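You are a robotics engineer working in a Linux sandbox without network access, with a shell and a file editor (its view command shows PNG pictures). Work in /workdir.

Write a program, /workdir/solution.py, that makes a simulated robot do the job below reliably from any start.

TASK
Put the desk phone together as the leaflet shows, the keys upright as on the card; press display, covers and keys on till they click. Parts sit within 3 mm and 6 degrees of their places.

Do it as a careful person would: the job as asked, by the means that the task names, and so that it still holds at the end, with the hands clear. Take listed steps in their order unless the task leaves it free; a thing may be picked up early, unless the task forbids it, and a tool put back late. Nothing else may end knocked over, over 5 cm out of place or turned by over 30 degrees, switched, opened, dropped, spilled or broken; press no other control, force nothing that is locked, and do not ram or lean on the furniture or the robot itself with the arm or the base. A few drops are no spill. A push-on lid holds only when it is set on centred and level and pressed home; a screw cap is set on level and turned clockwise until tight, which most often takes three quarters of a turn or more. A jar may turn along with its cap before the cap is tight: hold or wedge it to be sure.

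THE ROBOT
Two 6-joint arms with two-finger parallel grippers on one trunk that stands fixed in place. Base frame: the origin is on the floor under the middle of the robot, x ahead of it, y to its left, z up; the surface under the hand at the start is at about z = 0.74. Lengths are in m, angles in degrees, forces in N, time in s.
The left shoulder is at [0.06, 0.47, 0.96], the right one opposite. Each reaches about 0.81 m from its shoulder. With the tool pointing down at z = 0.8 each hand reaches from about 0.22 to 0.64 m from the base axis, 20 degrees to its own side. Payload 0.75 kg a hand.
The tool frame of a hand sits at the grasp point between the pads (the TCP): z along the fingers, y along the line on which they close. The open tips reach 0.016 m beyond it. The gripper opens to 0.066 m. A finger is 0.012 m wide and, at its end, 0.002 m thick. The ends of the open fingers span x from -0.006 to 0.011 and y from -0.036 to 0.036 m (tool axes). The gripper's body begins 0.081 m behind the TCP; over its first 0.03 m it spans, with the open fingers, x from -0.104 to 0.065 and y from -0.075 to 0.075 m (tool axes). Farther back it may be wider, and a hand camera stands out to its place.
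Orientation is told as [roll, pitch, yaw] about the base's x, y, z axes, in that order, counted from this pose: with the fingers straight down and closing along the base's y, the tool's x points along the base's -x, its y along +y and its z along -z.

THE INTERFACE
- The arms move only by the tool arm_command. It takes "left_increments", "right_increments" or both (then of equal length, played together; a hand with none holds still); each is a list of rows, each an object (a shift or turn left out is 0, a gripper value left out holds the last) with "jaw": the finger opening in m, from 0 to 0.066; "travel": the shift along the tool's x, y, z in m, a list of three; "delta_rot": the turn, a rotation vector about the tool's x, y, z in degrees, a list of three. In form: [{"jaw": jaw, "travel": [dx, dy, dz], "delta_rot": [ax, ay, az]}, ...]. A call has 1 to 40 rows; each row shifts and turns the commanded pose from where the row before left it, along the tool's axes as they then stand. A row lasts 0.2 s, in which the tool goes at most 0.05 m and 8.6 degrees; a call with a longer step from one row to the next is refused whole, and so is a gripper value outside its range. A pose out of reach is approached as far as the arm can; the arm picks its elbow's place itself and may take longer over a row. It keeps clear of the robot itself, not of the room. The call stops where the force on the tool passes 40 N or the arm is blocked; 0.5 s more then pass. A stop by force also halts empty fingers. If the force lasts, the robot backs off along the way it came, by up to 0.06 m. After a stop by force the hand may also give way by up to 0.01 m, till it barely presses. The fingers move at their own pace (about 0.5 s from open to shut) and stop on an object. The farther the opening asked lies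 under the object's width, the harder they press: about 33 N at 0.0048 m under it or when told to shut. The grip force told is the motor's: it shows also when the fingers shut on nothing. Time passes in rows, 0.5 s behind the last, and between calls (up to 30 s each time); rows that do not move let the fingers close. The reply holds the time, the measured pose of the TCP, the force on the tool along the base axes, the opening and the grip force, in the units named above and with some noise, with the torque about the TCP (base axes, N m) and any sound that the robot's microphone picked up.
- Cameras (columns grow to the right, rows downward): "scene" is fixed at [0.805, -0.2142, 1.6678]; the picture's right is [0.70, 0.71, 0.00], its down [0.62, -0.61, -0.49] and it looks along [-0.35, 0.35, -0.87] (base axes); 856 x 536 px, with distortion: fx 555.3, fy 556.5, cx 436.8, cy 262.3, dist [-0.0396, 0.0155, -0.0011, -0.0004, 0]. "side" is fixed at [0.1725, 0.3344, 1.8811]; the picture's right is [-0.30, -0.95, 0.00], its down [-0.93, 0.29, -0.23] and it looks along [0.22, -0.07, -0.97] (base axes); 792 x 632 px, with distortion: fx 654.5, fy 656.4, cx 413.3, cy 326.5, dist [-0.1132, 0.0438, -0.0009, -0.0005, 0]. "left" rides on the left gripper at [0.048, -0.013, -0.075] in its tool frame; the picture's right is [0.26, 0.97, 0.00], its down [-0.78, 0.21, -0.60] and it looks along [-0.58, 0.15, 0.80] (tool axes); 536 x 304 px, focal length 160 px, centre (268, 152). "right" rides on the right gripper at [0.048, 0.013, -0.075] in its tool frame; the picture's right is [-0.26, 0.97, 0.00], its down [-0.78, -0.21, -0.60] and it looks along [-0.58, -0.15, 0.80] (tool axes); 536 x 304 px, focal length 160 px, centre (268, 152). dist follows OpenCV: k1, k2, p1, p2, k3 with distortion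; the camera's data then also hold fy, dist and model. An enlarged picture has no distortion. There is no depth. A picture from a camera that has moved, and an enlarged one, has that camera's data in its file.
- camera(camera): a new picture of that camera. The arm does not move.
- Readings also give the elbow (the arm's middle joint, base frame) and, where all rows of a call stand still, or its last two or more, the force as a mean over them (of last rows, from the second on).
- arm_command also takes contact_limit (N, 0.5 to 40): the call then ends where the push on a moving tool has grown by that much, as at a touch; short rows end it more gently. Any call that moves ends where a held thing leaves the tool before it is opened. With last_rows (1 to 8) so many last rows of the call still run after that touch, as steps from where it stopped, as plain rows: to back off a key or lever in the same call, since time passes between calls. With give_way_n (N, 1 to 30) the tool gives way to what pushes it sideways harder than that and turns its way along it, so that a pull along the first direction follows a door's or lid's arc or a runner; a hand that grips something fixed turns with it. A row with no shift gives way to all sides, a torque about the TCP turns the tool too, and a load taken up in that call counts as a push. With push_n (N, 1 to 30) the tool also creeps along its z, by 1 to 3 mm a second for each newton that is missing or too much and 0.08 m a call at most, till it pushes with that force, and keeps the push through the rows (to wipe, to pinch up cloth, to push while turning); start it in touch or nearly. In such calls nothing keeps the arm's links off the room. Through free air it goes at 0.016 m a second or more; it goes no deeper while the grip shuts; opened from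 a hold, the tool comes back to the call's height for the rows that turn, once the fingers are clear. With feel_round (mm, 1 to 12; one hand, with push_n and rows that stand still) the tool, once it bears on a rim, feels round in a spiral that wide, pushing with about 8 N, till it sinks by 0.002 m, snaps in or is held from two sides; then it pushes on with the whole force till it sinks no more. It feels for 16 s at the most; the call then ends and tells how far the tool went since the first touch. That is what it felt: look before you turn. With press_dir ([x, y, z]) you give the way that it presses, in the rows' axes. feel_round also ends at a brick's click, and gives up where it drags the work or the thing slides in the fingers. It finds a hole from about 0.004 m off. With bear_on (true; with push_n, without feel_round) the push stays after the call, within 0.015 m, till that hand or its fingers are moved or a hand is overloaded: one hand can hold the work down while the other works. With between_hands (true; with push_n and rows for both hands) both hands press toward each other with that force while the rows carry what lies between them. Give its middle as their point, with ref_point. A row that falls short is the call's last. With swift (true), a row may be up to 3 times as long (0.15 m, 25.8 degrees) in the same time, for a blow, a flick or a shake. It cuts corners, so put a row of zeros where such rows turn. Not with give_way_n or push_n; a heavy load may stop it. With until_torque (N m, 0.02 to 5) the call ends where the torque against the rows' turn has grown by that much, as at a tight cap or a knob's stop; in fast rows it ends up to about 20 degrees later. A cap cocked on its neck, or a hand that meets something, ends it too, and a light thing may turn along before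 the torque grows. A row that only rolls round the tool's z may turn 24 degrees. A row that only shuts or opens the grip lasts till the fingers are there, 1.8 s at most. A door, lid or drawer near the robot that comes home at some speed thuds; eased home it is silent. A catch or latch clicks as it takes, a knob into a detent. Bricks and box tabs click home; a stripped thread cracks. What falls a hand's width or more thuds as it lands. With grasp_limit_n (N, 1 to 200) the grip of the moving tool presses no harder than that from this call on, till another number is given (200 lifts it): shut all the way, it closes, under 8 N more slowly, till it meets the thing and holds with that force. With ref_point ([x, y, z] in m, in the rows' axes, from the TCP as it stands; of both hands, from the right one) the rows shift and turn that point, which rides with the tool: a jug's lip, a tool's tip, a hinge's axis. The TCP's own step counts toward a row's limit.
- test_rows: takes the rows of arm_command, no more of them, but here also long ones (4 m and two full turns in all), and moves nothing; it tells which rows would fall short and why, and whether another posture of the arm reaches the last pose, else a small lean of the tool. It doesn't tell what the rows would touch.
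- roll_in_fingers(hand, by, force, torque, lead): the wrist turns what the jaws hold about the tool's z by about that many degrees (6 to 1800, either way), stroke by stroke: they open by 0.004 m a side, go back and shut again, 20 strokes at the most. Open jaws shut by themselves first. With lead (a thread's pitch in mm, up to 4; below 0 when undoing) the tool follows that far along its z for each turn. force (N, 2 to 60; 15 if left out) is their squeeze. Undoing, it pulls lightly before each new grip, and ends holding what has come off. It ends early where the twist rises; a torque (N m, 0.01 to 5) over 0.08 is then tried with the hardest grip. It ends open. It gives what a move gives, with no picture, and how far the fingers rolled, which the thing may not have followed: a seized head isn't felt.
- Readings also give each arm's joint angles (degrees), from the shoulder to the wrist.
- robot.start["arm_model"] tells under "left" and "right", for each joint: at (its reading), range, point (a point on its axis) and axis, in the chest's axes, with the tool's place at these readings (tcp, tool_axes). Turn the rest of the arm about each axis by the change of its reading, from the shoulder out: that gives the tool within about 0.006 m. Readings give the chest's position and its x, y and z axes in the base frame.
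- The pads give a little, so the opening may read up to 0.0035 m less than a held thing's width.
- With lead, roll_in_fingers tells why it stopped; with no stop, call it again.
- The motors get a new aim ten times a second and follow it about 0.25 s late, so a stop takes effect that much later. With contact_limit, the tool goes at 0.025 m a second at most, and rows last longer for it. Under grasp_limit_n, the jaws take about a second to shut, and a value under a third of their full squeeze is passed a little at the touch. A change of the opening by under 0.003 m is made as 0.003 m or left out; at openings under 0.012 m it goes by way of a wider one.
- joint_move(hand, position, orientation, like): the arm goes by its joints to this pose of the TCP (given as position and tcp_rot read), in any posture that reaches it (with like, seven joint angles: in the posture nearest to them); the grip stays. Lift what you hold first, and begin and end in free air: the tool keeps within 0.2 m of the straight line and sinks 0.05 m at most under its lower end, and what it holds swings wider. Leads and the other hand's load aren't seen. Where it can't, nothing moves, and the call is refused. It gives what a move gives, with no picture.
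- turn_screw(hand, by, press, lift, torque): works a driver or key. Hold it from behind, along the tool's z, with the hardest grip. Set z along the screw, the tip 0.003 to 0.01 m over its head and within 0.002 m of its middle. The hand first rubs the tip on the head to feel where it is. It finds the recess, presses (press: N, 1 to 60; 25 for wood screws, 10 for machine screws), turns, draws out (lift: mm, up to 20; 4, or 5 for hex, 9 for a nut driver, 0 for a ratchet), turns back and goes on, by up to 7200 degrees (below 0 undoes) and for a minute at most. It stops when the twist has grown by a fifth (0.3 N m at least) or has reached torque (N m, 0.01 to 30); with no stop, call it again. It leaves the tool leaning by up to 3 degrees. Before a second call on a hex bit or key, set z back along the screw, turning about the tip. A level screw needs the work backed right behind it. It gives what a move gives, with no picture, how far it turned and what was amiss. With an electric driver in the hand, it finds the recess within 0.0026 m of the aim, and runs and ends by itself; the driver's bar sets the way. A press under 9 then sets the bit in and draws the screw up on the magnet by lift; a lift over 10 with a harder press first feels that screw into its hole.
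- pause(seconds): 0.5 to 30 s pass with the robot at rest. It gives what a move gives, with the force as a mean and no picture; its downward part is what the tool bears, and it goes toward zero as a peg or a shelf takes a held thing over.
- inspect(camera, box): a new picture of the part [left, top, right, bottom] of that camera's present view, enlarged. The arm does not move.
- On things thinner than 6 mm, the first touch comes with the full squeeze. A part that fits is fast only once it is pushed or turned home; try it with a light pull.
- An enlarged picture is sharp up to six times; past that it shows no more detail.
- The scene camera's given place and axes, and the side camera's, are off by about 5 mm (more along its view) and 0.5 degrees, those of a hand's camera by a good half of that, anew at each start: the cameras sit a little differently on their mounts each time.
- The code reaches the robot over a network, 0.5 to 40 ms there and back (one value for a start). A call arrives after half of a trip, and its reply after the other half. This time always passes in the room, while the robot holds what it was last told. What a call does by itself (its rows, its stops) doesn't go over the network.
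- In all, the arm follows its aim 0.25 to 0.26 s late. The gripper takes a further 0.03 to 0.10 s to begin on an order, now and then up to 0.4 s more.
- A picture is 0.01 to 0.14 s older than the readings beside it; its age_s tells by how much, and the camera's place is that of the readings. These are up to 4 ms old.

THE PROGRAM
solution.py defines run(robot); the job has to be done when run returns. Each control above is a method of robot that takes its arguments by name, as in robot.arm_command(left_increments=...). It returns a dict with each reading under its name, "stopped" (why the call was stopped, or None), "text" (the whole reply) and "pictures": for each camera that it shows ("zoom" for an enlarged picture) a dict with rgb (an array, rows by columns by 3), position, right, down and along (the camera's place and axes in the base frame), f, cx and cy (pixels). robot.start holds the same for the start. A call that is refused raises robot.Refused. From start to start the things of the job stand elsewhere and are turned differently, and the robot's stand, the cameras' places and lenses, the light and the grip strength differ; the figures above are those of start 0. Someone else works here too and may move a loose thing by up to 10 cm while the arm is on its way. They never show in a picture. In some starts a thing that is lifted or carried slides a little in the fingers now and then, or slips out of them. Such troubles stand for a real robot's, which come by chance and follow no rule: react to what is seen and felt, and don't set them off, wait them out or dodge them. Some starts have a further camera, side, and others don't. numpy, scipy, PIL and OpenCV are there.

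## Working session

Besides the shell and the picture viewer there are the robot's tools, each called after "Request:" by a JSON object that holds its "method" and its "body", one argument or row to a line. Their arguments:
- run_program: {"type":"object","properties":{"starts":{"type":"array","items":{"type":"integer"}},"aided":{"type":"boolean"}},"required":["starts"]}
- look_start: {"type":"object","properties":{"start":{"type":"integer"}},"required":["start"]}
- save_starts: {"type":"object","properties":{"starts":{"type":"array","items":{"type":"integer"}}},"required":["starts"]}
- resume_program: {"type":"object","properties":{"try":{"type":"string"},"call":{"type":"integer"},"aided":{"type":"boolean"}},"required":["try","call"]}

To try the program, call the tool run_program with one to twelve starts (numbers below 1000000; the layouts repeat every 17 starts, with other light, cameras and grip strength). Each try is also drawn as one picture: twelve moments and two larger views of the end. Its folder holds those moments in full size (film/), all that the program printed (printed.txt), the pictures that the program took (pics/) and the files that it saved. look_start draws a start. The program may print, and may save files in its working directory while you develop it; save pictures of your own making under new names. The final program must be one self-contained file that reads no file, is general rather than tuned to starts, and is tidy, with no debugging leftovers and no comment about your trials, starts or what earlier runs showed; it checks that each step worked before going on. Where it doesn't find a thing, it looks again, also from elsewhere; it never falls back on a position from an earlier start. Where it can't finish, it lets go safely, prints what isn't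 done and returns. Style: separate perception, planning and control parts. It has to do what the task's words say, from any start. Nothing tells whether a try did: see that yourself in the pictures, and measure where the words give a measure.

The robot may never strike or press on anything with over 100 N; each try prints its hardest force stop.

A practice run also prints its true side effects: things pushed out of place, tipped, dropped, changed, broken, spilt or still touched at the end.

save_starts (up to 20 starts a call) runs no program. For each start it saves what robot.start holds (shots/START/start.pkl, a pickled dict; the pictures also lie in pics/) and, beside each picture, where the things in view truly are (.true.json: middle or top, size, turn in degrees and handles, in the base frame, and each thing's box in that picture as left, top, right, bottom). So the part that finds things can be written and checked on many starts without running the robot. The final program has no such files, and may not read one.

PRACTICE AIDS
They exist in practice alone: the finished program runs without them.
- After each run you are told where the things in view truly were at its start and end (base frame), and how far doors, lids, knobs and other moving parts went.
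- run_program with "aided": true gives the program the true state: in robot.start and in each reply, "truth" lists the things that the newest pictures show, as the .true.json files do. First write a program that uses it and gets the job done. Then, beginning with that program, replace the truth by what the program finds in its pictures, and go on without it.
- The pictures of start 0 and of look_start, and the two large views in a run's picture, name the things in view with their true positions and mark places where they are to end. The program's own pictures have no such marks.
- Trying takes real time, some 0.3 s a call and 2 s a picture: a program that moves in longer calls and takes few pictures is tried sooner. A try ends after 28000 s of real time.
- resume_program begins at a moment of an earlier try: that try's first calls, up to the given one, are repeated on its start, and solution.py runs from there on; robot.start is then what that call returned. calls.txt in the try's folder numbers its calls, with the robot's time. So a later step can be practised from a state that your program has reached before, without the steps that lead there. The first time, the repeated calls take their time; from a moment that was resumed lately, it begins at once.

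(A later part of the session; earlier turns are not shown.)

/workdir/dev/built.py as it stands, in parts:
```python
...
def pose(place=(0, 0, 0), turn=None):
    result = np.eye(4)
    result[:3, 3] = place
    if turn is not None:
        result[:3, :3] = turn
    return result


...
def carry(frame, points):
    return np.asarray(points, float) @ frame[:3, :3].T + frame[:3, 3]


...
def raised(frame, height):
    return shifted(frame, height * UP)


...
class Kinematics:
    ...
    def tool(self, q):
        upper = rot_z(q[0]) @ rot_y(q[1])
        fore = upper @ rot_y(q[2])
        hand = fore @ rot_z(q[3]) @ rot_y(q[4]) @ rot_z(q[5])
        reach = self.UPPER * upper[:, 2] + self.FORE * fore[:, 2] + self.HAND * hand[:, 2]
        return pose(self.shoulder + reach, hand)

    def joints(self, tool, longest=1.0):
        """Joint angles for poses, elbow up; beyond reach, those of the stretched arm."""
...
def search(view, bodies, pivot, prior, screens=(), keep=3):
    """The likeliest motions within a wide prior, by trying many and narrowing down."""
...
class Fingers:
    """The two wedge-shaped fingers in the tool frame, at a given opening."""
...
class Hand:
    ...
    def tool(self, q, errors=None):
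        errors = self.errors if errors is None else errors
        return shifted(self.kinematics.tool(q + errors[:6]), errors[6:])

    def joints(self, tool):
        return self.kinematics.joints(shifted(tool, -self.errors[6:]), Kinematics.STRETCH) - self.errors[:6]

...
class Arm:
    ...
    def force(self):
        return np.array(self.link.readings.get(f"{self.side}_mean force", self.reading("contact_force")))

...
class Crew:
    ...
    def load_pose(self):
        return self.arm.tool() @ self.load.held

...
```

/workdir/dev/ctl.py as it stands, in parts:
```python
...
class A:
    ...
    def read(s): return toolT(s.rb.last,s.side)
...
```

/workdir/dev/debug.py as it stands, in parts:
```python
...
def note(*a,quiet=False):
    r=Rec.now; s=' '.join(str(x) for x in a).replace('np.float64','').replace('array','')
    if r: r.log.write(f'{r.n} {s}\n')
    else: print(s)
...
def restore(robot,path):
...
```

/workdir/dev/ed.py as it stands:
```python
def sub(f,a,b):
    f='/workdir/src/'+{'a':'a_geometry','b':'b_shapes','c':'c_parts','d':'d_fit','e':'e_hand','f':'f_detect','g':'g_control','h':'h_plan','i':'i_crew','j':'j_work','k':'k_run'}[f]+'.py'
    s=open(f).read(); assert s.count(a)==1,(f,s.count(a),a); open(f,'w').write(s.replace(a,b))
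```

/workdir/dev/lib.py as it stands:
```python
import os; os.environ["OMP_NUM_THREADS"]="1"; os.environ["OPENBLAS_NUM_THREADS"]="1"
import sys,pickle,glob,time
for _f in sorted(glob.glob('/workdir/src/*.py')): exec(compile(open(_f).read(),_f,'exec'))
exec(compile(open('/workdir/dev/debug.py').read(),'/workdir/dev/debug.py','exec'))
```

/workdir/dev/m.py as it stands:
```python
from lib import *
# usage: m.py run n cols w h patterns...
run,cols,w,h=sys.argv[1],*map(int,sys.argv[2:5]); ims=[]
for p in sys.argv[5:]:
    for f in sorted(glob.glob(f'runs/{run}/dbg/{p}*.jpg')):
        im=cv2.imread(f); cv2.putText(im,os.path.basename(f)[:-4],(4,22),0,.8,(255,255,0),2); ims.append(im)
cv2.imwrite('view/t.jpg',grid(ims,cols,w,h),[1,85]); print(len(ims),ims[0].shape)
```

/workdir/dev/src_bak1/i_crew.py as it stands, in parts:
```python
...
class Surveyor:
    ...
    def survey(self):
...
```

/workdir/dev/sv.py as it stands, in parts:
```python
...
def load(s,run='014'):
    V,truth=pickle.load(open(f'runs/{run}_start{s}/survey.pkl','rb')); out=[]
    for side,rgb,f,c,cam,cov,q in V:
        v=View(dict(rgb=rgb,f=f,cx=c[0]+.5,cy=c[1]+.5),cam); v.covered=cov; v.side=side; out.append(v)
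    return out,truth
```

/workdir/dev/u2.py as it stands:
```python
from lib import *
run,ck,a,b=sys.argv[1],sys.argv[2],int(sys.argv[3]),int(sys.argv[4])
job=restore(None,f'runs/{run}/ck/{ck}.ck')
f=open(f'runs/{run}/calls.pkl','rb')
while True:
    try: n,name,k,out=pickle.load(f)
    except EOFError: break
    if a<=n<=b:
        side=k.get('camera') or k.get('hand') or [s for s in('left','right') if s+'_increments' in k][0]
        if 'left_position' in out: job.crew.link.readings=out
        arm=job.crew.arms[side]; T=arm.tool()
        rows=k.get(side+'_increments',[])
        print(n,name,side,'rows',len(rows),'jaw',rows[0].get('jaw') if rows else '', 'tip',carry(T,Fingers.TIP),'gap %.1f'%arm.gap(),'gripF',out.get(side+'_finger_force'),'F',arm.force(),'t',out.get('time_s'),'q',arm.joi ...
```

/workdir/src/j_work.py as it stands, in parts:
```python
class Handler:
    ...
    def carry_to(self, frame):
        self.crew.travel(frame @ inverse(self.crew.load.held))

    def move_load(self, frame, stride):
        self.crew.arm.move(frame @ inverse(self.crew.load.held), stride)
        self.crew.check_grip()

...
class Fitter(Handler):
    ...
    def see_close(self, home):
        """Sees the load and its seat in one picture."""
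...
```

```bash
cd /workdir; python3 dev/u2.py 020_start29 key_p 862 867; python3 dev/u2.py 020_start29 key_p 882 887;  python3 dev/u2.py 020_start29 key_p 902 907; grep -n -A22 "^916 examine handset" runs/020_start29/log.txt | grep -vE "group|loose|play"| cut -c1-200; python3 dev/u2.py 020_start29 key_p 922 928; echo; python3 dev/u2.py 020_start29 key_p 290 294; echo;  python3 dev/u2.py 020_start26 cradle_cover 403 410; echo;  python3 dev/u2.py 020_start32 cradle_cover 349 356; grep -c "left the tool" runs/0{14,15,16,17,18,19,20}*/log.txt | grep -v ":0"
```

```text
862 arm_command left rows 1 jaw None tip [314.3   0.1 764.9] gap 54.4 gripF 0.0 F [-0.4  1.4  1.1] t 1091.8 q [ -57.8   53.9   69.2  -11.2   48.5 -142.9]  
863 arm_command left rows 1 jaw None tip [315.2  -1.4 764.7] gap 54.4 gripF 0.1 F [ 0.4 -1.8  1.4] t 1092.6 q [ -57.8   53.9   69.4  -11.3   47.7 -142.9]  
864 arm_command left rows 1 jaw None tip [315.7  -1.  764.1] gap 54.4 gripF 0.1 F [ 0.1 -1.1  0. ] t 1093.3 q [ -57.7   54.    69.3  -11.1   47.8 -142.7]  
865 arm_command left rows 1 jaw 0.03 tip [316.   -0.2 764.1] gap 35.2 gripF 32.4 F [-0.2  0.1  3.1] t 1094.6 q [ -57.6   54.    69.3  -11.2   48.  -142.3]  
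866 arm_command left rows 3 jaw None tip [314.4   1.1 781.9] gap 30.4 gripF 0.0 F [ 1.  -0.1  0.2] t 1096.6 q [ -57.6   51.9   69.3  -11.5   50.3 -142.3] stopped in row 3 (left hand): the held thing left the tool; the commanded pose is now the measured one 
867 arm_command left rows 5 jaw None tip [316.4  -0.2 828.1] gap 30.4 gripF 0.0 F [-0.2  0.2 -3.6] t 1098.1 q [ -57.5   47.4   67.9  -10.7   55.4 -143. ]  
882 arm_command left rows 1 jaw None tip [315.5   2.9 765.2] gap 54.0 gripF 0.0 F [ 1.8 -1.6  2. ] t 1119.6 q [ -57.4   53.4   70.1  -11.6   47.8 -140.5]  
883 arm_command left rows 2 jaw None tip [315.6   2.8 765. ] gap 54.0 gripF 0.1 F [0.  0.1 2.2] t 1120.6 q [ -57.4   53.5   70.1  -11.6   47.8 -140.5]  
884 arm_command left rows 1 jaw 0.03 tip [315.4   2.9 764.6] gap 35.2 gripF 32.2 F [0.1 0.9 5.8] t 1122.2 q [ -57.4   53.5   70.2  -11.5   47.7 -140.5]  
885 arm_command left rows 3 jaw None tip [313.8   5.9 780.8] gap 35.2 gripF 32.3 F [ 0.6 -1.  -4.7] t 1123.3 q [ -57.4   51.6   70.1  -11.1   50.4 -140.7]  
886 arm_command left rows 40 jaw None tip [313.3   9.3 833.2] gap 30.2 gripF 0.1 F [ 0.5 -1.2 -0.2] t 1125.2 q [ -57.2   46.5   68.3  -10.8   58.  -138.7] stopped in row 4 (left hand): the held thing left the tool; the commanded pose is now the measured one 
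887 arm_command left rows 5 jaw None tip [315.7   7.3 883.3] gap 30.2 gripF 0.0 F [ 0.   0.9 -3. ] t 1126.7 q [ -57.2   42.6   64.9  -10.1   64.1 -139.8]  
902 arm_command left rows 1 jaw None tip [306.5  10.7 765.5] gap 54.0 gripF 0.0 F [-1.4  2.2  1.2] t 1148.5 q [ -58.2   51.3   74.4  -10.7   45.2 -146.5]  
903 arm_command left rows 2 jaw None tip [306.   10.5 763. ] gap 54.0 gripF 0.1 F [-1.   3.2  2.4] t 1149.4 q [ -58.2   51.6   74.4  -10.8   44.9 -146.4]  
904 arm_command left rows 1 jaw 0.03 tip [305.9  10.1 762.8] gap 35.2 gripF 32.9 F [-1.6  2.6  3.1] t 1151.0 q [ -58.2   51.6   74.3  -11.    44.9 -146.3]  
905 arm_command left rows 3 jaw None tip [305.3  13.5 780.8] gap 35.2 gripF 32.1 F [-0.5  0.1 -4.4] t 1152.1 q [ -58.2   49.4   74.3  -10.4   47.7 -146.8]  
906 arm_command left rows 40 jaw None tip [314.1  17.4 832.9] gap 30.0 gripF 0.0 F [ 0.9 -1.2  0.5] t 1154.2 q [ -57.1   44.8   71.4   -9.6   55.6 -136.2] stopped in row 5 (left hand): the held thing left the tool; the commanded pose is now the measured one 
907 arm_command left rows 5 jaw None tip [316.4  15.1 883.1] gap 30.0 gripF 0.2 F [-0.5 -0.2 -3.1] t 1155.7 q [ -57.1   40.6   68.4   -9.1   61.3 -137.2]  
749:916 examine handset [(0.83), (0.77)] [303.  19. 741.] spare handset d [-1.6  1.3  1. ] yaw 0
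750-916 PLAN handset left home cost 4.5 w36 lean -10 at [303.  19.] yaw -84
751-918 lying handset 0.84 [-0.2 -1.2 2.3|0.0 -0.1 -0.4]
752-918     reverse 0.77
753-920 lying handset 0.83 [0.3 -0.1 0.9|0.0 -0.0 0.4]
754-923     again -3.1
755-930 grip handset open 54 [-0.3 -1.3  0.6] [-0.3  0.1  0.1] gap 35.2
756-933 held handset 0.82 [0.4 -0.1 1.1|-0.6 0.0 0.2]
757-934 phone 0.79 1215 [-1.9 -1.6 1.6|-0.3 -0.0 -0.1]
763-936 held handset 0.81 [0.1 -0.2 0.0|-0.1 0.1 0.0]
764-936 phone 0.8 1100 [0.5 -0.1 2.0|-0.5 -0.1 -0.1]
770-942   lined up 0.28 [-0.7 -0.5 10.7|0.3 -0.2 -0.0]
771-943     down [-1.2 -0.3 6.6|0.2 -0.1 -0.0]
922 arm_command left rows 1 jaw None tip [304.   16.2 765.1] gap 54.0 gripF 0.0 F [-0.1  0.8  0.3] t 1171.2 q [-58.8  51.3  74.   -9.7  45.4  29.4]  
923 arm_command left rows 2 jaw None tip [302.7  17.7 760.7] gap 54.0 gripF 0.1 F [-1.6  0.3  0.8] t 1172.1 q [-58.9  51.8  74.1  -9.7  45.4  29.3]  
924 arm_command left rows 4 jaw None tip [303.   18.  775.7] gap 54.0 gripF 0.1 F [ 0.1 -0.8 -3.2] t 1173.5 q [-58.8  50.   74.   -9.4  47.1  28.9]  
925 arm_command left rows 2 jaw None tip [303.7  16.2 769.8] gap 54.0 gripF 0.1 F [-1.6  4.1  1.1] t 1174.4 q [-58.8  50.8  73.9  -9.9  46.1  29.5]  
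926 arm_command left rows 1 jaw None tip [303.5  14.  768.9] gap 54.0 gripF 0.1 F [-1.6  4.2  1. ] t 1175.1 q [-59.   50.9  73.9  -9.5  45.5  29.1]  
927 arm_command left rows 1 jaw None tip [303.5  14.1 768.9] gap 54.0 gripF 0.0 F [-1.9  4.4  1. ] t 1175.8 q [-59.   51.   73.8  -9.4  45.6  28.6]  
928 arm_command left rows 1 jaw None tip [305.   15.1 768.8] gap 54.0 gripF 0.1 F [-2.1  1.7  0.2] t 1176.5 q [-58.8  51.   73.8  -9.5  45.6  28.9]  

290 arm_command left rows 1 jaw None tip [477.2 528.2 751.1] gap 53.6 gripF 0.0 F [1.3 0.3 1.3] t 385.7 q [  9.8  44.   91.3  -4.7  43.9 -19.8]  
291 arm_command left rows 2 jaw None tip [476.1 529.  747.9] gap 53.6 gripF 0.1 F [-0.3 -0.1  1.6] t 386.7 q [ 10.   44.4  91.4  -4.7  43.7 -19.7]  
292 arm_command left rows 1 jaw 0.042 tip [475.5 529.  747.8] gap 47.2 gripF 32.2 F [ 0.2 -0.3  2.9] t 387.6 q [  9.9  44.4  91.4  -4.4  43.8 -20. ]  
293 arm_command left rows 3 jaw None tip [474.9 529.8 771.5] gap 42.4 gripF 0.1 F [-1.  -0.9  0.1] t 389.4 q [ 10.   41.3  91.3  -4.5  47.  -19.8] stopped in row 3 (left hand): the held thing left the tool; the commanded pose is now the measured one 
294 arm_command left rows 5 jaw None tip [478.8 530.4 820.1] gap 42.4 gripF 0.0 F [ 1.  -0.1 -4. ] t 390.9 q [ 10.   35.3  90.1  -4.3  52.8 -19.9]  

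403 arm_command left rows 2 jaw None tip [510.1 608.4 747.8] gap 53.8 gripF 0.1 F [ 1.5 -0.5  1.6] t 540.7 q [ 18.5  51.1  77.7  -2.4  53.7 -48.6]  
404 arm_command left rows 1 jaw 0.042 tip [510.  608.4 747.5] gap 47.2 gripF 26.2 F [0.9 0.2 2.7] t 541.7 q [ 18.5  51.2  77.7  -2.5  53.7 -48.5]  
405 arm_command left rows 3 jaw None tip [509.1 608.3 766.4] gap 47.2 gripF 25.4 F [ 0.  -0.6 -4.5] t 542.8 q [ 18.5  48.8  77.8  -2.4  56.  -48.7]  
406 arm_command left rows 38 jaw None tip [468.  188.6 816.9] gap 47.2 gripF 26.5 F [-2.4  1.6 -0.3] t 551.6 q [-33.7  47.3  69.4  -2.5  66.6 148.2]  
407 inspect left rows 0 jaw  tip [468.  188.6 816.9] gap 47.2 gripF None F [-2.4  1.6 -0.3] t None q [-33.7  47.3  69.4  -2.5  66.6 148.2]  
408 inspect left rows 0 jaw  tip [468.  188.6 816.9] gap 47.2 gripF None F [-2.4  1.6 -0.3] t None q [-33.7  47.3  69.4  -2.5  66.6 148.2]  
409 arm_command left rows 5 jaw None tip [467.1 129.  781.3] gap 42.5 gripF 0.0 F [ 1.8 -1.1  1.8] t 554.3 q [-39.4  57.3  57.9  -1.8  68.2 142.8] stopped in row 5 (left hand): the held thing left the tool; the commanded pose is now the measured one 
410 arm_command left rows 5 jaw None tip [470.8 126.3 833.2] gap 42.5 gripF 0.1 F [-1.9  1.6 -2.9] t 555.8 q [-39.4  52.9  55.7  -1.7  73.5 142.6]  

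349 arm_command left rows 1 jaw None tip [652.8 403.6 748.8] gap 54.1 gripF 0.1 F [ 3.5 -0.7  1.2] t 429.1 q [ -5.   79.   21.1  -3.   81.  -97.9]  
350 arm_command left rows 1 jaw 0.042 tip [653.3 403.6 747.5] gap 47.3 gripF 25.1 F [ 6.8 -0.6  3.1] t 430.1 q [ -4.9  79.   21.5  -3.1  80.5 -97.9]  
351 arm_command left rows 3 jaw None tip [657.1 403.8 771.6] gap 47.3 gripF 25.1 F [ 8.6 -0.5 -3.2] t 431.2 q [ -4.9  77.3  20.3  -3.   82.5 -97.9]  
352 arm_command left rows 26 jaw None tip [523.  190.  816.5] gap 47.3 gripF 25.0 F [ 9.4 -4.5 -2. ] t 437.6 q [-30.3  57.6  50.   -3.2  73.7  34.5]  
353 inspect left rows 0 jaw  tip [523.  190.  816.5] gap 47.3 gripF None F [ 9.4 -4.5 -2. ] t None q [-30.3  57.6  50.   -3.2  73.7  34.5]  
354 inspect left rows 0 jaw  tip [523.  190.  816.5] gap 47.3 gripF None F [ 9.4 -4.5 -2. ] t None q [-30.3  57.6  50.   -3.2  73.7  34.5]  
355 arm_command left rows 5 jaw None tip [480.3 146.  779.6] gap 42.2 gripF 0.1 F [-1.4  0.4  5.2] t 440.4 q [-36.7  58.6  55.7  -3.3  67.2  28.3] stopped in row 5 (left hand): the held thing left the tool; the commanded pose is now the measured one 
356 arm_command left rows 5 jaw None tip [484.3 143.2 836. ] gap 42.3 gripF 0.0 F [-1.   1.2 -3. ] t 441.9 q [-36.6  53.7  53.5  -3.4  72.6  28.1]  
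runs/020_start26/log.txt:1
runs/020_start29/log.txt:4
runs/020_start32/log.txt:1grep: runs/014*/log.txt: No such file or directory
grep: runs/015*/log.txt: No such file or directory
```

```bash
cd /workdir; grep -E "TROUBLE|!" runs/020_start26/log.txt | grep -v snap | cut -c1-200; echo; grep -E "TROUBLE|!" runs/020_start32/log.txt | grep -v snap | cut -c1-200; echo; for s in runs/019_* runs/020_*; do echo -n "$s: "; python3 - $s <<'E'
import sys,pickle,re
import numpy as np
f=open(sys.argv[1]+'/calls.pkl','rb'); F={'left':[], 'right':[]}
while True:
    try: n,name,k,out=pickle.load(f)
    except EOFError: break
    for s in F:
        if out.get(s+'_finger_force',0)>10 and 0.012<out[s+'_finger_gap']<0.02: F[s].append(out[s+'_finger_force'])
L=open(sys.argv[1]+'/log.txt').read()
big=[l for l in L.split('\n') if ' held ' in l and 'left the' not in l and float(re.search(r' (\d\.\d+) \[',l).group(1))>.6 and max(abs(float(x)) for x in re.findall(r'-?\d+\.\d',l.split('[')[1]))>3]
print({s:round(float(np.median(v)),1) for s,v in F.items() if v}, 'slides',len(big), 'slips',L.count('left the tool'))
E
done
```

```text
264 TROUBLE the plunger does not go in
353 TROUBLE the cradle cover is not where it was
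409   ! stopped in row 5 (left hand): the held thing left the tool; the commanded pose is now the measured one
409 TROUBLE the keypad cover has slipped out
513 TROUBLE the keypad cover is not to be found
615 TROUBLE the keypad cover is not to be found
717 TROUBLE the keypad cover is not to be found
819 TROUBLE the keypad cover is not to be found

262   ! stopped in row 2 (left hand): it sank and bears again, or is held from two sides; the commanded pose is now the measured one
355   ! stopped in row 5 (left hand): the held thing left the tool; the commanded pose is now the measured one
355 TROUBLE the keypad cover has slipped out
459 TROUBLE the keypad cover is not to be found
561 TROUBLE the keypad cover is not to be found
663 TROUBLE the keypad cover is not to be found
765 TROUBLE the keypad cover is not to be found

runs/019_start17: runs/019_start19: runs/019_start20: runs/019_start21: runs/019_start22: runs/019_start23: runs/019_start24: runs/019_start25: runs/020_start24: runs/020_start26: {} slides 0 slips 1
runs/020_start27: runs/020_start28: runs/020_start29: runs/020_start30: runs/020_start31: runs/020_start32: runs/020_start33: runs/020_start34: Traceback (most recent call last):
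  File "<stdin>", line 10, in <module>
AttributeError: 'NoneType' object has no attribute 'group'
Traceback (most recent call last):
  File "<stdin>", line 10, in <module>
AttributeError: 'NoneType' object has no attribute 'group'
Traceback (most recent call last):
  File "<stdin>", line 10, in <module>
AttributeError: 'NoneType' object has no attribute 'group'
Traceback (most recent call last):
  File "<stdin>", line 10, in <module>
AttributeError: 'NoneType' object has no attribute 'group'
Traceback (most recent call last):
  File "<stdin>", line 10, in <module>
AttributeError: 'NoneType' object has no attribute 'group'
Traceback (most recent call last):
  File "<stdin>", line 10, in <module>
AttributeError: 'NoneType' object has no attribute 'group'
Traceback (most recent call last):
  File "<stdin>", line 10, in <module>
AttributeError: 'NoneType' object has no attribute 'group'
Traceback (most recent call last):
  File "<stdin>", line 10, in <module>
AttributeError: 'NoneType' object has no attribute 'group'
Traceback (most recent call last):
  File "<stdin>", line 10, in <module>
AttributeError: 'NoneType' object has no attribute 'group'
Traceback (most recent call last):
  File "<stdin>", line 10, in <module>
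AttributeError: 'NoneType' object has no attribute 'group'
Traceback (most recent call last):
  File "<stdin>", line 10, in <module>
AttributeError: 'NoneType' object has no attribute 'group'
Traceback (most recent call last):
  File "<stdin>", line 10, in <module>
AttributeError: 'NoneType' object has no attribute 'group'
Traceback (most recent call last):
  File "<stdin>", line 10, in <module>
AttributeError: 'NoneType' object has no attribute 'group'
Traceback (most recent call last):
  File "<stdin>", line 10, in <module>
AttributeError: 'NoneType' object has no attribute 'group'
Traceback (most recent call last):
  File "<stdin>", line 10, in <module>
AttributeError: 'NoneType' object has no attribute 'group'
Traceback (most recent call last):
  File "<stdin>", line 10, in <module>
AttributeError: 'NoneType' object has no attribute 'group'
Traceback (most recent call last):
  File "<stdin>", line 10, in <module>
AttributeError: 'NoneType' object has no attribute 'group'
```

```bash
cd /workdir; cat > dev/s4.py <<'E'
import sys,pickle,re,glob
import numpy as np
for run in sorted(sum((glob.glob(f'runs/{r}_*') for r in sys.argv[1:]),[])):
    f=open(run+'/calls.pkl','rb'); F={'left':[], 'right':[]}
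    while True:
        try: n,name,k,out=pickle.load(f)
        except EOFError: break
        for s in F:
            if out.get(s+'_finger_force',0)>10 and 0.012<out[s+'_finger_gap']<0.02: F[s].append(out[s+'_finger_force'])
    L=open(run+'/log.txt').read().split('\n'); big=[]; first=False
    for l in L:
        if ' grip ' in l: first=True
        m=re.match(r'(\d+) held (.*) (\d\.\d+) \[(.*)\]',l)
        if m:
            v=[float(x) for x in re.findall(r'-?\d+\.\d',m.group(4))]
            if first and (max(abs(x) for x in v[:3])>2.5 or max(abs(x) for x in v[3:])>3): big.append(f'{m.group(1)} {m.group(2)} {m.group(3)} {v}')
            first=False
    print(run,{s:round(float(np.median(v)),1) for s,v in F.items() if v},'slips',sum('left the tool' in l for l in L))
    for b in big: print('    ',b)
E
python3 dev/s4.py 019 020
```

```text
runs/019_start17 {'left': 33.0, 'right': 33.0} slips 0
     504 key 6 0.8 [-0.3, 0.0, 0.2, 0.0, 3.7, -0.0]
runs/019_start19 {'left': 30.0, 'right': 30.1} slips 0
runs/019_start20 {'left': 31.1, 'right': 29.5} slips 0
     349 key 1 0.77 [0.1, -1.5, 1.5, 3.4, 0.2, -0.0]
runs/019_start21 {'left': 33.0, 'right': 32.9} slips 0
     522 key 8 0.86 [0.1, 0.8, 1.0, 3.3, 0.1, -0.3]
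runs/019_start22 {'left': 26.0, 'right': 27.9} slips 0
     431 key 4 0.73 [-0.2, 0.3, -0.6, -4.1, 0.1, 0.1]
runs/019_start23 {'left': 33.0, 'right': 33.0} slips 0
     638 key 8 0.86 [0.2, 1.2, 1.7, 3.6, 0.1, -0.1]
     762 key 0 0.78 [0.2, 0.1, 3.0, -1.0, -0.5, 0.7]
runs/019_start24 {'left': 33.0, 'right': 33.0} slips 0
     864 handset 0.77 [0.1, -6.0, -0.1, 1.8, -0.5, -0.0]
runs/019_start25 {'left': 25.9, 'right': 26.0} slips 0
     408 key 2 0.67 [-1.4, 0.1, 2.6, 0.0, 5.1, -0.1]
runs/020_start24 {'left': 32.9, 'right': 33.0} slips 0
     758 key 7 0.76 [-0.2, 0.8, 4.6, -1.6, 0.0, -0.3]
runs/020_start26 {} slips 1
runs/020_start27 {'left': 33.0, 'right': 33.0} slips 0
     596 key 5 0.86 [-0.2, 0.1, 2.4, -0.1, 3.2, 0.1]
     740 key 6 0.79 [-1.2, 0.1, 0.4, 0.0, 4.2, -0.0]
     774 key 7 0.76 [0.4, 0.4, -0.4, -3.6, -0.1, 0.2]
     863 key 9 0.74 [0.1, 0.3, 3.7, -1.8, -0.3, 0.3]
runs/020_start28 {'left': 33.0, 'right': 32.9} slips 0
     385 key 3 0.8 [0.1, 3.1, 0.2, -1.7, 1.0, -0.8]
     441 key 4 0.76 [-3.3, -0.1, 1.9, -0.1, 1.8, -0.1]
     506 key 5 0.8 [-1.7, 0.1, 3.0, -0.2, 2.0, 0.1]
     717 key * 0.68 [0.7, 3.3, -6.1, 7.4, 0.2, 0.1]
runs/020_start29 {'left': 32.9, 'right': 33.2} slips 4
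     702 key 9 0.84 [-0.6, -0.0, -0.5, -0.0, 4.3, -0.2]
runs/020_start30 {'left': 25.4} slips 0
     428 key 4 0.72 [0.5, -0.2, 3.0, -1.8, 0.0, -0.3]
     682 key # 0.84 [1.9, 0.0, 0.9, -0.0, -4.6, -0.1]
runs/020_start31 {'left': 29.0, 'right': 29.1} slips 0
     179 plunger 0.62 [-0.3, 0.1, 2.7, 0.5, -1.8, 0.2]
     381 key 3 0.72 [-0.4, 0.0, -0.8, -3.3, 0.6, -0.2]
     612 key 9 0.82 [-0.5, 0.0, 1.0, -0.0, 3.3, 0.1]
runs/020_start32 {'left': 21.6} slips 1
runs/020_start33 {'left': 28.9, 'right': 29.0} slips 0
     416 key 4 0.82 [0.3, -0.9, 0.2, -5.6, 0.0, -0.2]
runs/020_start34 {'left': 33.0, 'right': 33.1} slips 0
     244 cradle cover 0.81 [-0.0, -0.1, -6.1, 0.6, 0.1, 0.2]
     324 key 1 0.76 [-0.4, -0.2, -0.6, 3.3, 0.5, 0.3]
     721 key # 0.79 [-0.2, -1.1, 2.7, -0.9, 0.0, -0.4]
```

```bash
cd /workdir; python3 dev/m.py 020_start26 2 800 454 0407 0408 ; cp view/t.jpg view/a.jpg; python3 dev/m.py 020_start32 2 800 454 0353 0354; python3 - <<'E'
import cv2,numpy as np,glob
a,b=cv2.imread('/workdir/view/a.jpg'),cv2.imread('/workdir/view/t.jpg')
cv2.imwrite('/workdir/view/t.jpg',np.vstack([a,b]))
print(sorted(glob.glob('/workdir/runs/020_start26/pics/*'))[:5], len(glob.glob('/workdir/runs/020_start26/pics/*')))
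E
ls runs/020_start26/pics | grep -E "^(0?41[0-9])" | head; ls runs/020_start26/film
```

```text
2 (304, 536, 3)
2 (304, 536, 3)
['/workdir/runs/020_start26/pics/000_left.json', '/workdir/runs/020_start26/pics/000_left.png', '/workdir/runs/020_start26/pics/000_right.json', '/workdir/runs/020_start26/pics/000_right.png', '/workdir/runs/020_start26/pics/000_scene.json'] 660
412_zoom.json
412_zoom.png
413_zoom.json
413_zoom.png
415_zoom.json
415_zoom.png
00_0s.png
01_39s.png
02_80s.png
03_106s.png
04_154s.png
05_226s.png
06_348s.png
07_495s.png
08_679s.png
09_796s.png
10_930s.png
11_1038s.png
```

View /workdir/view/t.jpg

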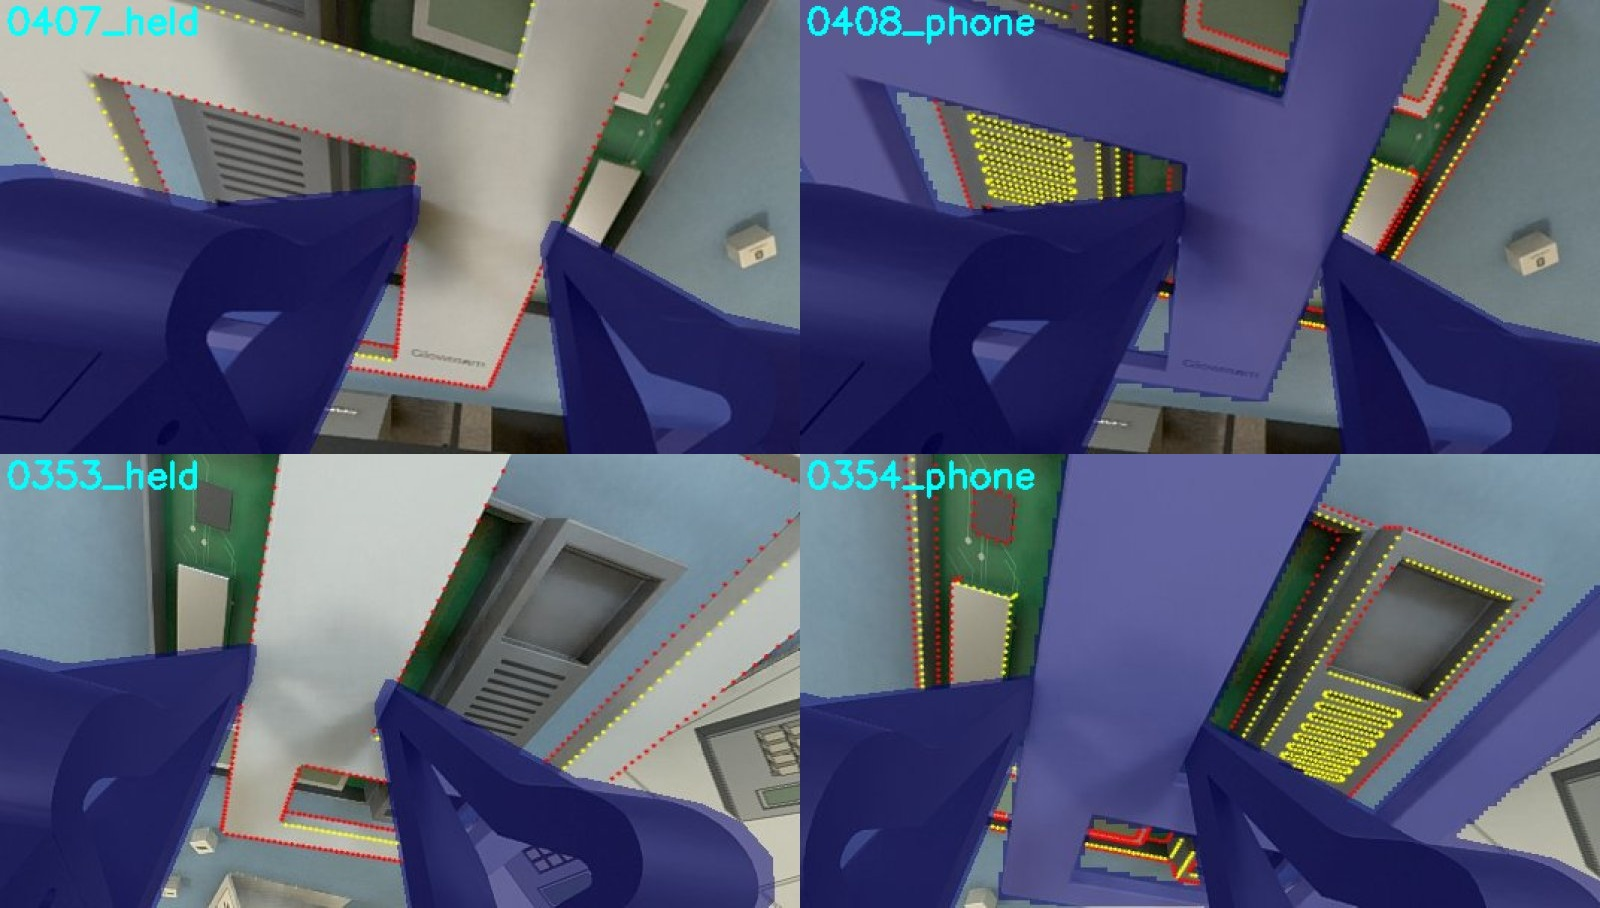

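```bash
cd /workdir; cat dev/res.sh dev/ed.py; python3 - <<'E'
import pickle
for run,c in (('020_start26',409),('020_start32',355)):
    f=open(f'/workdir/runs/{run}/calls.pkl','rb')
    while True:
        n,name,k,out=pickle.load(f)
        if n==c:
            for r in k['left_increments']: print([round(1000*x,1) for x in r['travel']],[round(x,1) for x in r['delta_rot']])
            print(out['text']); break
E
cd dev; python3 - <<'E'
from ed import sub
sub('j','''            self.carry_to(raised(seat, kind.entry + 4.5))
        else:
            self.move_load(raised(seat, kind.entry + 4), 12)
''','''            self.carry_to(raised(seat, TABLE + 50 - seat[2, 3]))
            note("  over", off(self.crew.load_pose(), seat))  #D
            self.see_close(home)  #D
        self.move_load(raised(seat, kind.entry + 4), 8 if kind.broad else 12)
        note("  near", off(self.crew.load_pose(), seat))  #D
''')
E
cd ..; dev/res.sh 020_start26/ck/cradle_cover "job.install(job.scene.things['keypad cover'])"; cat solution.py
```

```text
#!/bin/bash
# usage: res.sh ckpath ["extra python"]
cat > /workdir/solution.py <<F
import sys; sys.path.insert(0,'/workdir/dev')
from lib import *
def run(robot):
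    job=restore(robot,'/workdir/runs/$1.ck'); crew,scene,planner,fitter=job.crew,job.scene,job.planner,job.fitter
    try:
        ${2:-job.assemble()}
    except Trouble as t: print('Giving up',t)
    job.finish(); summary(job)
F
def sub(f,a,b):
    f='/workdir/src/'+{'a':'a_geometry','b':'b_shapes','c':'c_parts','d':'d_fit','e':'e_hand','f':'f_detect','g':'g_control','h':'h_plan','i':'i_crew','j':'j_work','k':'k_run'}[f]+'.py'
    s=open(f).read(); assert s.count(a)==1,(f,s.count(a),a); open(f,'w').write(s.replace(a,b))
[3.1, 17.2, 5.0] [0.3, 0.2, -0.3]
[1.4, 30.6, 8.7] [0.2, 0.3, 0.4]
[-0.3, 12.1, 3.8] [0.1, 0.1, 0.2]
[-2.4, -2.5, 16.2] [0.3, -0.4, -0.1]
[0.4, 0.0, 7.1] [0.0, 0.0, -0.0]
time_s: 554.3
left_position: [0.4562, 0.1364, 0.7977]
left_tcp_rot: [-0.8, -3.7, 178.5]
left_contact_force: [1.8, -1.1, 1.8]
left_torque: [0.08, 0.06, -0.01]
left_finger_gap: 0.0425
left_finger_force: 0.0
left_joint angles: [39.5, 46.3, 0.0, 68.8, 1.7, 68.3, -142.7]
left_elbow: [0.2591, 0.3059, 1.1241]
right_position: [0.2463, -0.4046, 1.0045]
right_tcp_rot: [-0.9, 0.1, 2.6]
right_contact_force: [0.0, -0.3, -0.2]
right_torque: [0.03, 0.0, -0.03]
right_finger_gap: 0.0659
right_finger_force: 0.2
right_joint angles: [20.2, -29.8, 0.0, 128.6, -0.9, 81.7, 17.6]
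right_elbow: [-0.032, -0.504, 1.25]
left joints allow a turn about the tool's z of: [30.0, -310.0]
chest position: [-0.0, -0.0, 0.9599]
chest axes: [[1.0, 0.0, 0.0], [0.0, 1.0, 0.0], [0.0, 0.0, 1.0]]
stopped in row 5 (left hand): the held thing left the tool; the commanded pose is now the measured one
[-6.5, -15.4, 7.6] [0.1, 0.1, -0.7]
[-9.2, -28.1, 11.2] [0.4, 0.0, -0.1]
[-2.9, -11.0, 4.5] [0.1, 0.1, 0.0]
[7.3, -1.4, 35.4] [1.2, 2.4, -0.2]
[0.1, 0.5, 7.0] [-0.0, 0.0, -0.0]
time_s: 440.4
left_position: [0.4791, 0.1454, 0.7965]
left_tcp_rot: [-3.4, -0.1, -63.6]
left_contact_force: [-1.4, 0.4, 5.2]
left_torque: [-0.06, -0.27, 0.0]
left_finger_gap: 0.0422
left_finger_force: 0.1
left_joint angles: [36.6, 47.5, 0.0, 66.6, 3.3, 67.4, -28.4]
left_elbow: [0.27, 0.314, 1.1189]
right_position: [0.2486, -0.4029, 1.0038]
right_tcp_rot: [-0.6, 0.3, 2.8]
right_contact_force: [0.7, 0.2, 0.2]
right_torque: [-0.03, -0.01, 0.0]
right_finger_gap: 0.066
right_finger_force: 0.0
right_joint angles: [20.1, -29.2, 0.0, 128.3, -0.5, 81.4, 17.3]
right_elbow: [-0.029, -0.5019, 1.2511]
left joints allow a turn about the tool's z of: [140.0, -200.0]
chest position: [-0.0001, 0.0, 0.9599]
chest axes: [[1.0, 0.0, 0.0001], [0.0, 1.0, 0.0], [-0.0001, 0.0, 1.0]]
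stopped in row 5 (left hand): the held thing left the tool; the commanded pose is now the measured one
import sys; sys.path.insert(0,'/workdir/dev')
from lib import *
def run(robot):
    job=restore(robot,'/workdir/runs/020_start26/ck/cradle_cover.ck'); crew,scene,planner,fitter=job.crew,job.scene,job.planner,job.fitter
    try:
        job.install(job.scene.things['keypad cover'])
    except Trouble as t: print('Giving up',t)
    job.finish(); summary(job)
```

Request:
{"method": "resume_program", "body": {
  "try": "020_start26",
  "call": 395,
  "aided": true
}}

```text
start 26: the program ran to its end; ended at 564 s after 17 calls; force stops 0; side effects: none; picture: runs/021_start26/film.png
truly, at the start (base frame, m): phone tub middle [0.45, 0.207, 0.752], turned -90.0 degrees; circuit board middle [0.325, 0.409, 0.751], turned -87.0 degrees; phone speaker middle [0.262, 0.201, 0.748], turned 136.0 degrees; hook plunger middle [0.304, 0.281, 0.757], turned -152.0 degrees; spare handset middle [0.606, 0.047, 0.758], turned 168.0 degrees; phone display middle [0.314, -0.19, 0.75], turned -14.0 degrees; cradle cover middle [0.291, 0.595, 0.749], turned 26.0 degrees; keypad cover middle [0.547, 0.587, 0.746], turned 157.0 degrees; eight keycap middle [0.36, -0.056, 0.747], turned -93.0 degrees; star keycap middle [0.457, -0.087, 0.747], turned -106.0 degrees; three keycap middle [0.376, 0.031, 0.747], turned 159.0 degrees; five keycap middle [0.612, 0.243, 0.747], turned -94.0 degrees; pound keycap middle [0.255, 0.026, 0.747], turned -98.0 degrees; one keycap middle [0.507, -0.104, 0.747], turned 101.0 degrees; seven keycap middle [0.366, -0.123, 0.747], turned 15.0 degrees; zero keycap middle [0.444, 0.018, 0.747], turned 138.0 degrees
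truly, at the end (base frame, m): phone tub middle [0.464, 0.209, 0.752], turned -93.0 degrees; circuit board middle [0.463, 0.18, 0.76], turned -93.0 degrees; phone speaker middle [0.439, 0.286, 0.754], turned 47.0 degrees; hook plunger middle [0.488, 0.284, 0.763], turned -93.0 degrees; spare handset middle [0.606, 0.047, 0.758], turned 168.0 degrees; phone display middle [0.518, 0.177, 0.761], turned -93.0 degrees; cradle cover middle [0.468, 0.285, 0.768], turned -93.0 degrees; keypad cover middle [0.463, 0.183, 0.775], turned -93.0 degrees; eight keycap middle [0.36, -0.056, 0.747], turned -93.0 degrees; star keycap middle [0.457, -0.087, 0.747], turned -106.0 degrees; three keycap middle [0.376, 0.031, 0.747], turned 159.0 degrees; five keycap middle [0.612, 0.243, 0.747], turned -94.0 degrees; pound keycap middle [0.255, 0.026, 0.747], turned -98.0 degrees; one keycap middle [0.507, -0.104, 0.747], turned 101.0 degrees; seven keycap middle [0.366, -0.123, 0.747], turned 15.0 degrees; zero keycap middle [0.444, 0.018, 0.747], turned 138.0 degrees
Giving up the keypad cover has slipped out
Not fitted: keypad cover, key 1, key 2, key 3, key 4, key 5, key 6, key 7, key 8, key 9, key *, key 0, key #, handset
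calls 412 t=564 feel 0 fingertips 0 relays 0 cpu 6
```

```bash
cd /workdir; grep -vE "group|loose|play" runs/021_start26/log.txt | cut -c1-200; cat runs/021_start26/calls.txt | tail -18 | cut -c1-150; ls runs/021_start26/dbg; python3 dev/m.py 021_start26 2 800 454 04[01]
```

```text
395 PLAN keypad cover left home cost 6.0 w48 lean 0 at [557. 588.] yaw 67
397 lying keypad cover 0.85 [-0.4 0.9 -0.4|-0.0 -0.1 0.0]
397     reverse 0.48
399 lying keypad cover 0.83 [-0.1 -0.5 -0.2|-0.0 0.2 -0.2]
404 grip keypad cover open 54 [ 0.4  0.5 -0.4] [-0.1  0.2 -0.1] gap 47.2
407 held keypad cover 0.8 [-0.1 -0.4 0.0|-0.4 -0.2 0.2]
408 phone 0.8 330 [1.0 -0.8 1.2|-0.2 -0.1 -0.1]
409   ! stopped in row 3 (left hand): the held thing left the tool; the commanded pose is now the measured one
395 531.7 s inspect
396 537.7 s arm_command
397 537.7 s inspect
398 539.2 s arm_command
399 539.3 s inspect
400 540.6 s arm_command
401 541.3 s arm_command
402 542.1 s arm_command
403 543.0 s arm_command
404 543.9 s arm_command
405 545.1 s arm_command
406 553.8 s arm_command
407 553.8 s inspect
408 554.0 s inspect
409 556.3 s arm_command
410 557.8 s arm_command
411 558.6 s joint_move
412 564.4 s arm_command
0397_lying.jpg
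0397_lying.pkl
0399_lying.jpg
0399_lying.pkl
0407_held.jpg
0407_held.pkl
0408_phone.jpg
0408_phone.pkl
2 (304, 536, 3)
```

View /workdir/view/t.jpg

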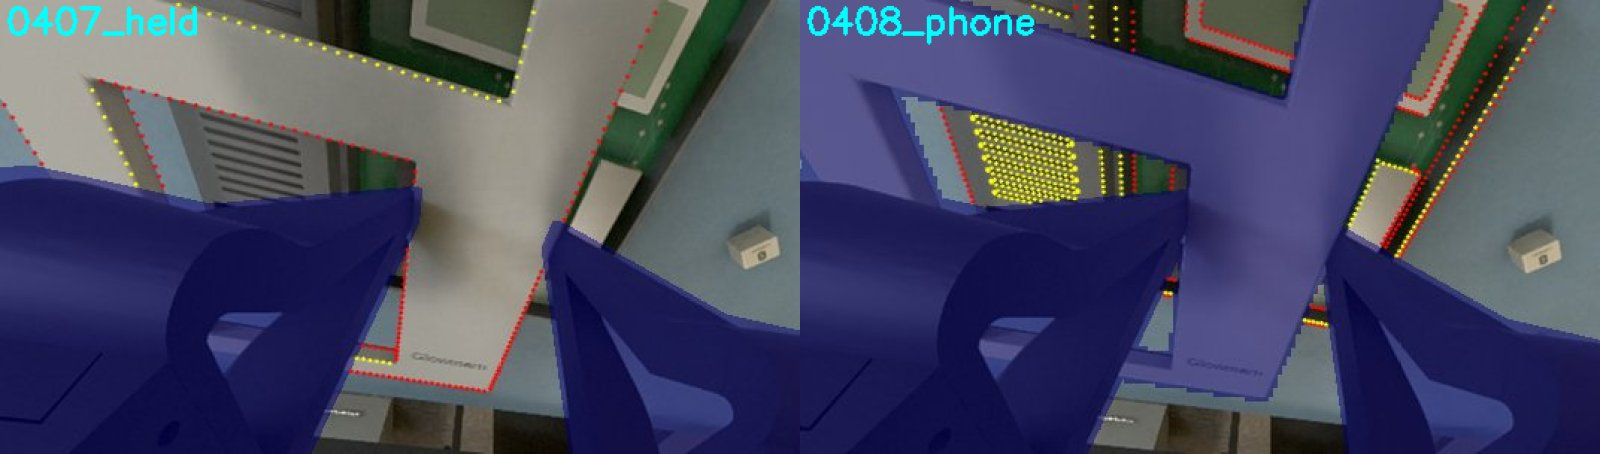

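```bash
cd /workdir; cp dev/sol_dev.py solution.py; cd dev; python3 - <<'E'
from ed import sub
sub('j','''            note("  over", off(self.crew.load_pose(), seat))  #D
            self.see_close(home)  #D
''','')
E
cat lag3.py
```

```text
from common import *
K=Kinematics((60,470,960))
def jac(q):
    T=K.tool(q); return np.stack([step_from(K.tool(q+1e-5*e)@inverse(T),T[:3,3])/1e-5 for e in np.eye(6)],1)
for s in(13,2):
    rec=pickle.load(open(f'runs/006_start{s}/rec.pkl','rb')); log={l[2]['time_s']:l[2] for l in pickle.load(open(f'runs/006_start{s}/log.pkl','rb'))}
    X=[];Y=[]
    for j,k,sg,t,q,m in rec:
        r=log[t]; F=np.r_[np.array(r.get('left_mean force',r['left_contact_force']))/1000,r['left_torque']]
        X.append(q-m); Y.append(jac(m).T@F)
    X,Y=np.array(X),np.array(Y)
    for j in range(6):
        a,b=np.polyfit(X[:,j],Y[:,j],1); print(s,j,'K',round(a,1),'zero at',round(-b/a/DEG,2),'res',np.std(Y[:,j]-a*X[:,j]-b).round(3),'range',Y[:,j].min().round(2),Y[:,j].max().round(2))
```

```bash
cd /workdir; cat > dev/lag4.py <<'E'
from lib import *
rows=[]
for run in sorted(glob.glob('runs/019_*')+glob.glob('runs/020_*')):
    job=restore(None,run+'/ck/survey.ck'); aim={'left':None,'right':None}; prev={}
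    f=open(run+'/calls.pkl','rb')
    while True:
        try: n,name,k,out=pickle.load(f)
        except EOFError: break
        if name not in('arm_command','joint_move'): continue
        side=k.get('hand') or [s for s in('left','right') if s+'_increments' in k][0]
        job.crew.link.readings=out; arm=job.crew.arms[side]; K=arm.hand.kinematics; q=arm.joints()
        if name=='joint_move':
            aim[side]=pose(1000*np.array(k['position']),Rotation.from_euler('xyz',k['orientation'],degrees=True).as_matrix()@FINGERS_DOWN); prev[side]=q; continue
        if out['stopped'] or 'out of reach' in out['text'] or 'feel_round' in k: aim[side]=None
        if aim[side] is None: prev[side]=q; continue
        A=[K.joints(aim[side])]
        for r in k[side+'_increments']:
            aim[side]=aim[side]@pose(1000*np.array(r['travel']),rot(np.array(r.get('delta_rot',(0,0,0)))*DEG)); A.append(K.joints(aim[side]))
        A=np.array(A); D=np.diff(A,axis=0)
        # last monotone run of the aim
        runlen=np.zeros(6); last=np.zeros(6)
        for j in range(6):
            d=D[::-1,j]; d=d[np.abs(d)>1e-5]
            if len(d):
                s=np.sign(d[0]); m=np.argmax(np.r_[np.sign(d)!=s,True]); runlen[j]=d[:m].sum(); last[j]=d[0]
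        rows.append(dict(run=run,side=side,n=n,q=q,lag=A[-1]-q,runlen=runlen,last=last,moved=q-prev[side],F=arm.force(),rows=len(D),grip=out[side+'_finger_force'],z=carry(arm.tool(),Fingers.TIP)[2])); prev[side]=q
pickle.dump(rows,open('dev/lagrows.pkl','wb')); print(len(rows))
E
python3 dev/lag4.py; cat > dev/lag5.py <<'E'
from lib import *
import matplotlib
R=pickle.load(open('dev/lagrows.pkl','rb'))
E
python3 -c "import matplotlib" 2>&1 | tail -1
cat > dev/lag5.py <<'E'
from lib import *
R=pickle.load(open('dev/lagrows.pkl','rb'))
Q=np.array([r['q'] for r in R]); L=np.array([r['lag'] for r in R])/DEG; RL=np.array([r['runlen'] for r in R])/DEG; MV=np.array([r['moved'] for r in R])/DEG; Z=np.array([r['z'] for r in R])
load=(305.9*np.sin(Q[:,1])+300*np.sin(Q[:,1]+Q[:,2])-450)/100
usual=lambda load: np.array([[-0.2+0*load, -2.3 - 0.25 * load, -0.95 - 0.3 * load, -0.1+0*load, -0.15+0*load, -0.3+0*load],[0.1+0*load, -0.1 - 0.2 * load, -0.05 - 0.05 * load, 0.15+0*load, 0.3+0*load, 0.25+0*load]])
U=usual(load)
for j in range(6):
    for up in (0,1):
        sg=2*up-1; ok=(sg*RL[:,j]>(3 if j==1 else 1.5))&(sg*MV[:,j]>.7)&(Z>783)
        print('joint',j,'up',up,ok.sum(),' '.join('%.1f:%+.2f±%.2f'%(a+.25,np.median((L[:,j]-U[up,j])[m]),np.std((L[:,j]-U[up,j])[m])) for a in np.arange(-3,1.6,.5) if (m:=ok&(load>=a)&(load<a+.5)).sum()>5))
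E
python3 dev/lag5.py
```

```text
9987
ModuleNotFoundError: No module named 'matplotlib'
joint 0 up 0 1307 -2.2:+0.05±0.44 -1.8:+0.04±0.26 -1.2:+0.05±0.23 -0.8:+0.08±0.18 -0.2:+0.05±0.18 0.2:+0.09±0.16 0.8:+0.07±0.14 1.2:+0.08±0.12
joint 0 up 1 1224 -2.2:-0.02±0.30 -1.8:+0.07±0.32 -1.2:+0.05±0.24 -0.8:+0.06±0.15 -0.2:+0.09±0.17 0.2:+0.07±0.15 0.8:+0.08±0.15 1.2:+0.05±0.14
joint 1 up 0 1530 -2.2:+0.39±0.44 -1.8:+0.42±0.35 -1.2:+0.33±0.32 -0.8:+0.07±0.30 -0.2:-0.08±0.25 0.2:-0.21±0.30 0.8:-0.27±0.36 1.2:-0.52±0.42
joint 1 up 1 1391 -1.8:-0.12±0.30 -1.2:-0.10±0.25 -0.8:-0.17±0.30 -0.2:-0.08±0.34 0.2:-0.06±0.28 0.8:-0.05±0.34 1.2:-0.06±0.48
joint 2 up 0 1324 -1.2:-0.16±0.28 -0.8:-0.07±0.38 -0.2:+0.05±0.41 0.2:+0.23±0.43 0.8:+0.31±0.59 1.2:+0.53±1.00
joint 2 up 1 1368 -2.2:+0.04±0.30 -1.8:+0.12±0.28 -1.2:+0.06±0.33 -0.8:+0.09±0.33 -0.2:+0.21±0.38 0.2:+0.16±0.42 0.8:+0.04±0.58 1.2:+0.13±0.60
joint 3 up 0 990 -2.2:-0.08±0.16 -1.8:-0.03±0.18 -1.2:-0.05±0.19 -0.8:+0.00±0.29 -0.2:-0.09±0.24 0.2:-0.08±0.23 0.8:-0.03±0.23 1.2:-0.05±0.23
joint 3 up 1 869 -2.2:-0.08±0.25 -1.8:-0.01±0.12 -1.2:+0.01±0.19 -0.8:+0.02±0.40 -0.2:+0.03±0.24 0.2:+0.00±0.21 0.8:+0.08±0.25 1.2:+0.01±0.26
joint 4 up 0 1382 -2.2:+0.02±0.36 -1.8:-0.20±0.29 -1.2:-0.10±0.26 -0.8:-0.08±0.28 -0.2:-0.21±0.30 0.2:-0.13±0.33 0.8:-0.08±0.40 1.2:-0.09±0.45
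joint 4 up 1 1561 -2.2:-0.11±0.29 -1.8:-0.18±0.26 -1.2:-0.14±0.29 -0.8:-0.11±0.29 -0.2:-0.12±0.27 0.2:-0.09±0.30 0.8:-0.07±0.34 1.2:-0.17±0.53
joint 5 up 0 1220 -2.2:+0.15±0.44 -1.8:+0.03±0.35 -1.2:+0.17±0.38 -0.8:+0.18±0.30 -0.2:+0.14±0.31 0.2:+0.14±0.24 0.8:+0.11±0.25 1.2:+0.11±0.29
joint 5 up 1 1126 -2.2:-0.09±0.54 -1.8:-0.12±0.41 -1.2:-0.08±0.33 -0.8:-0.12±0.39 -0.2:-0.02±0.28 0.2:-0.09±0.26 0.8:-0.03±0.25 1.2:-0.03±0.27
```

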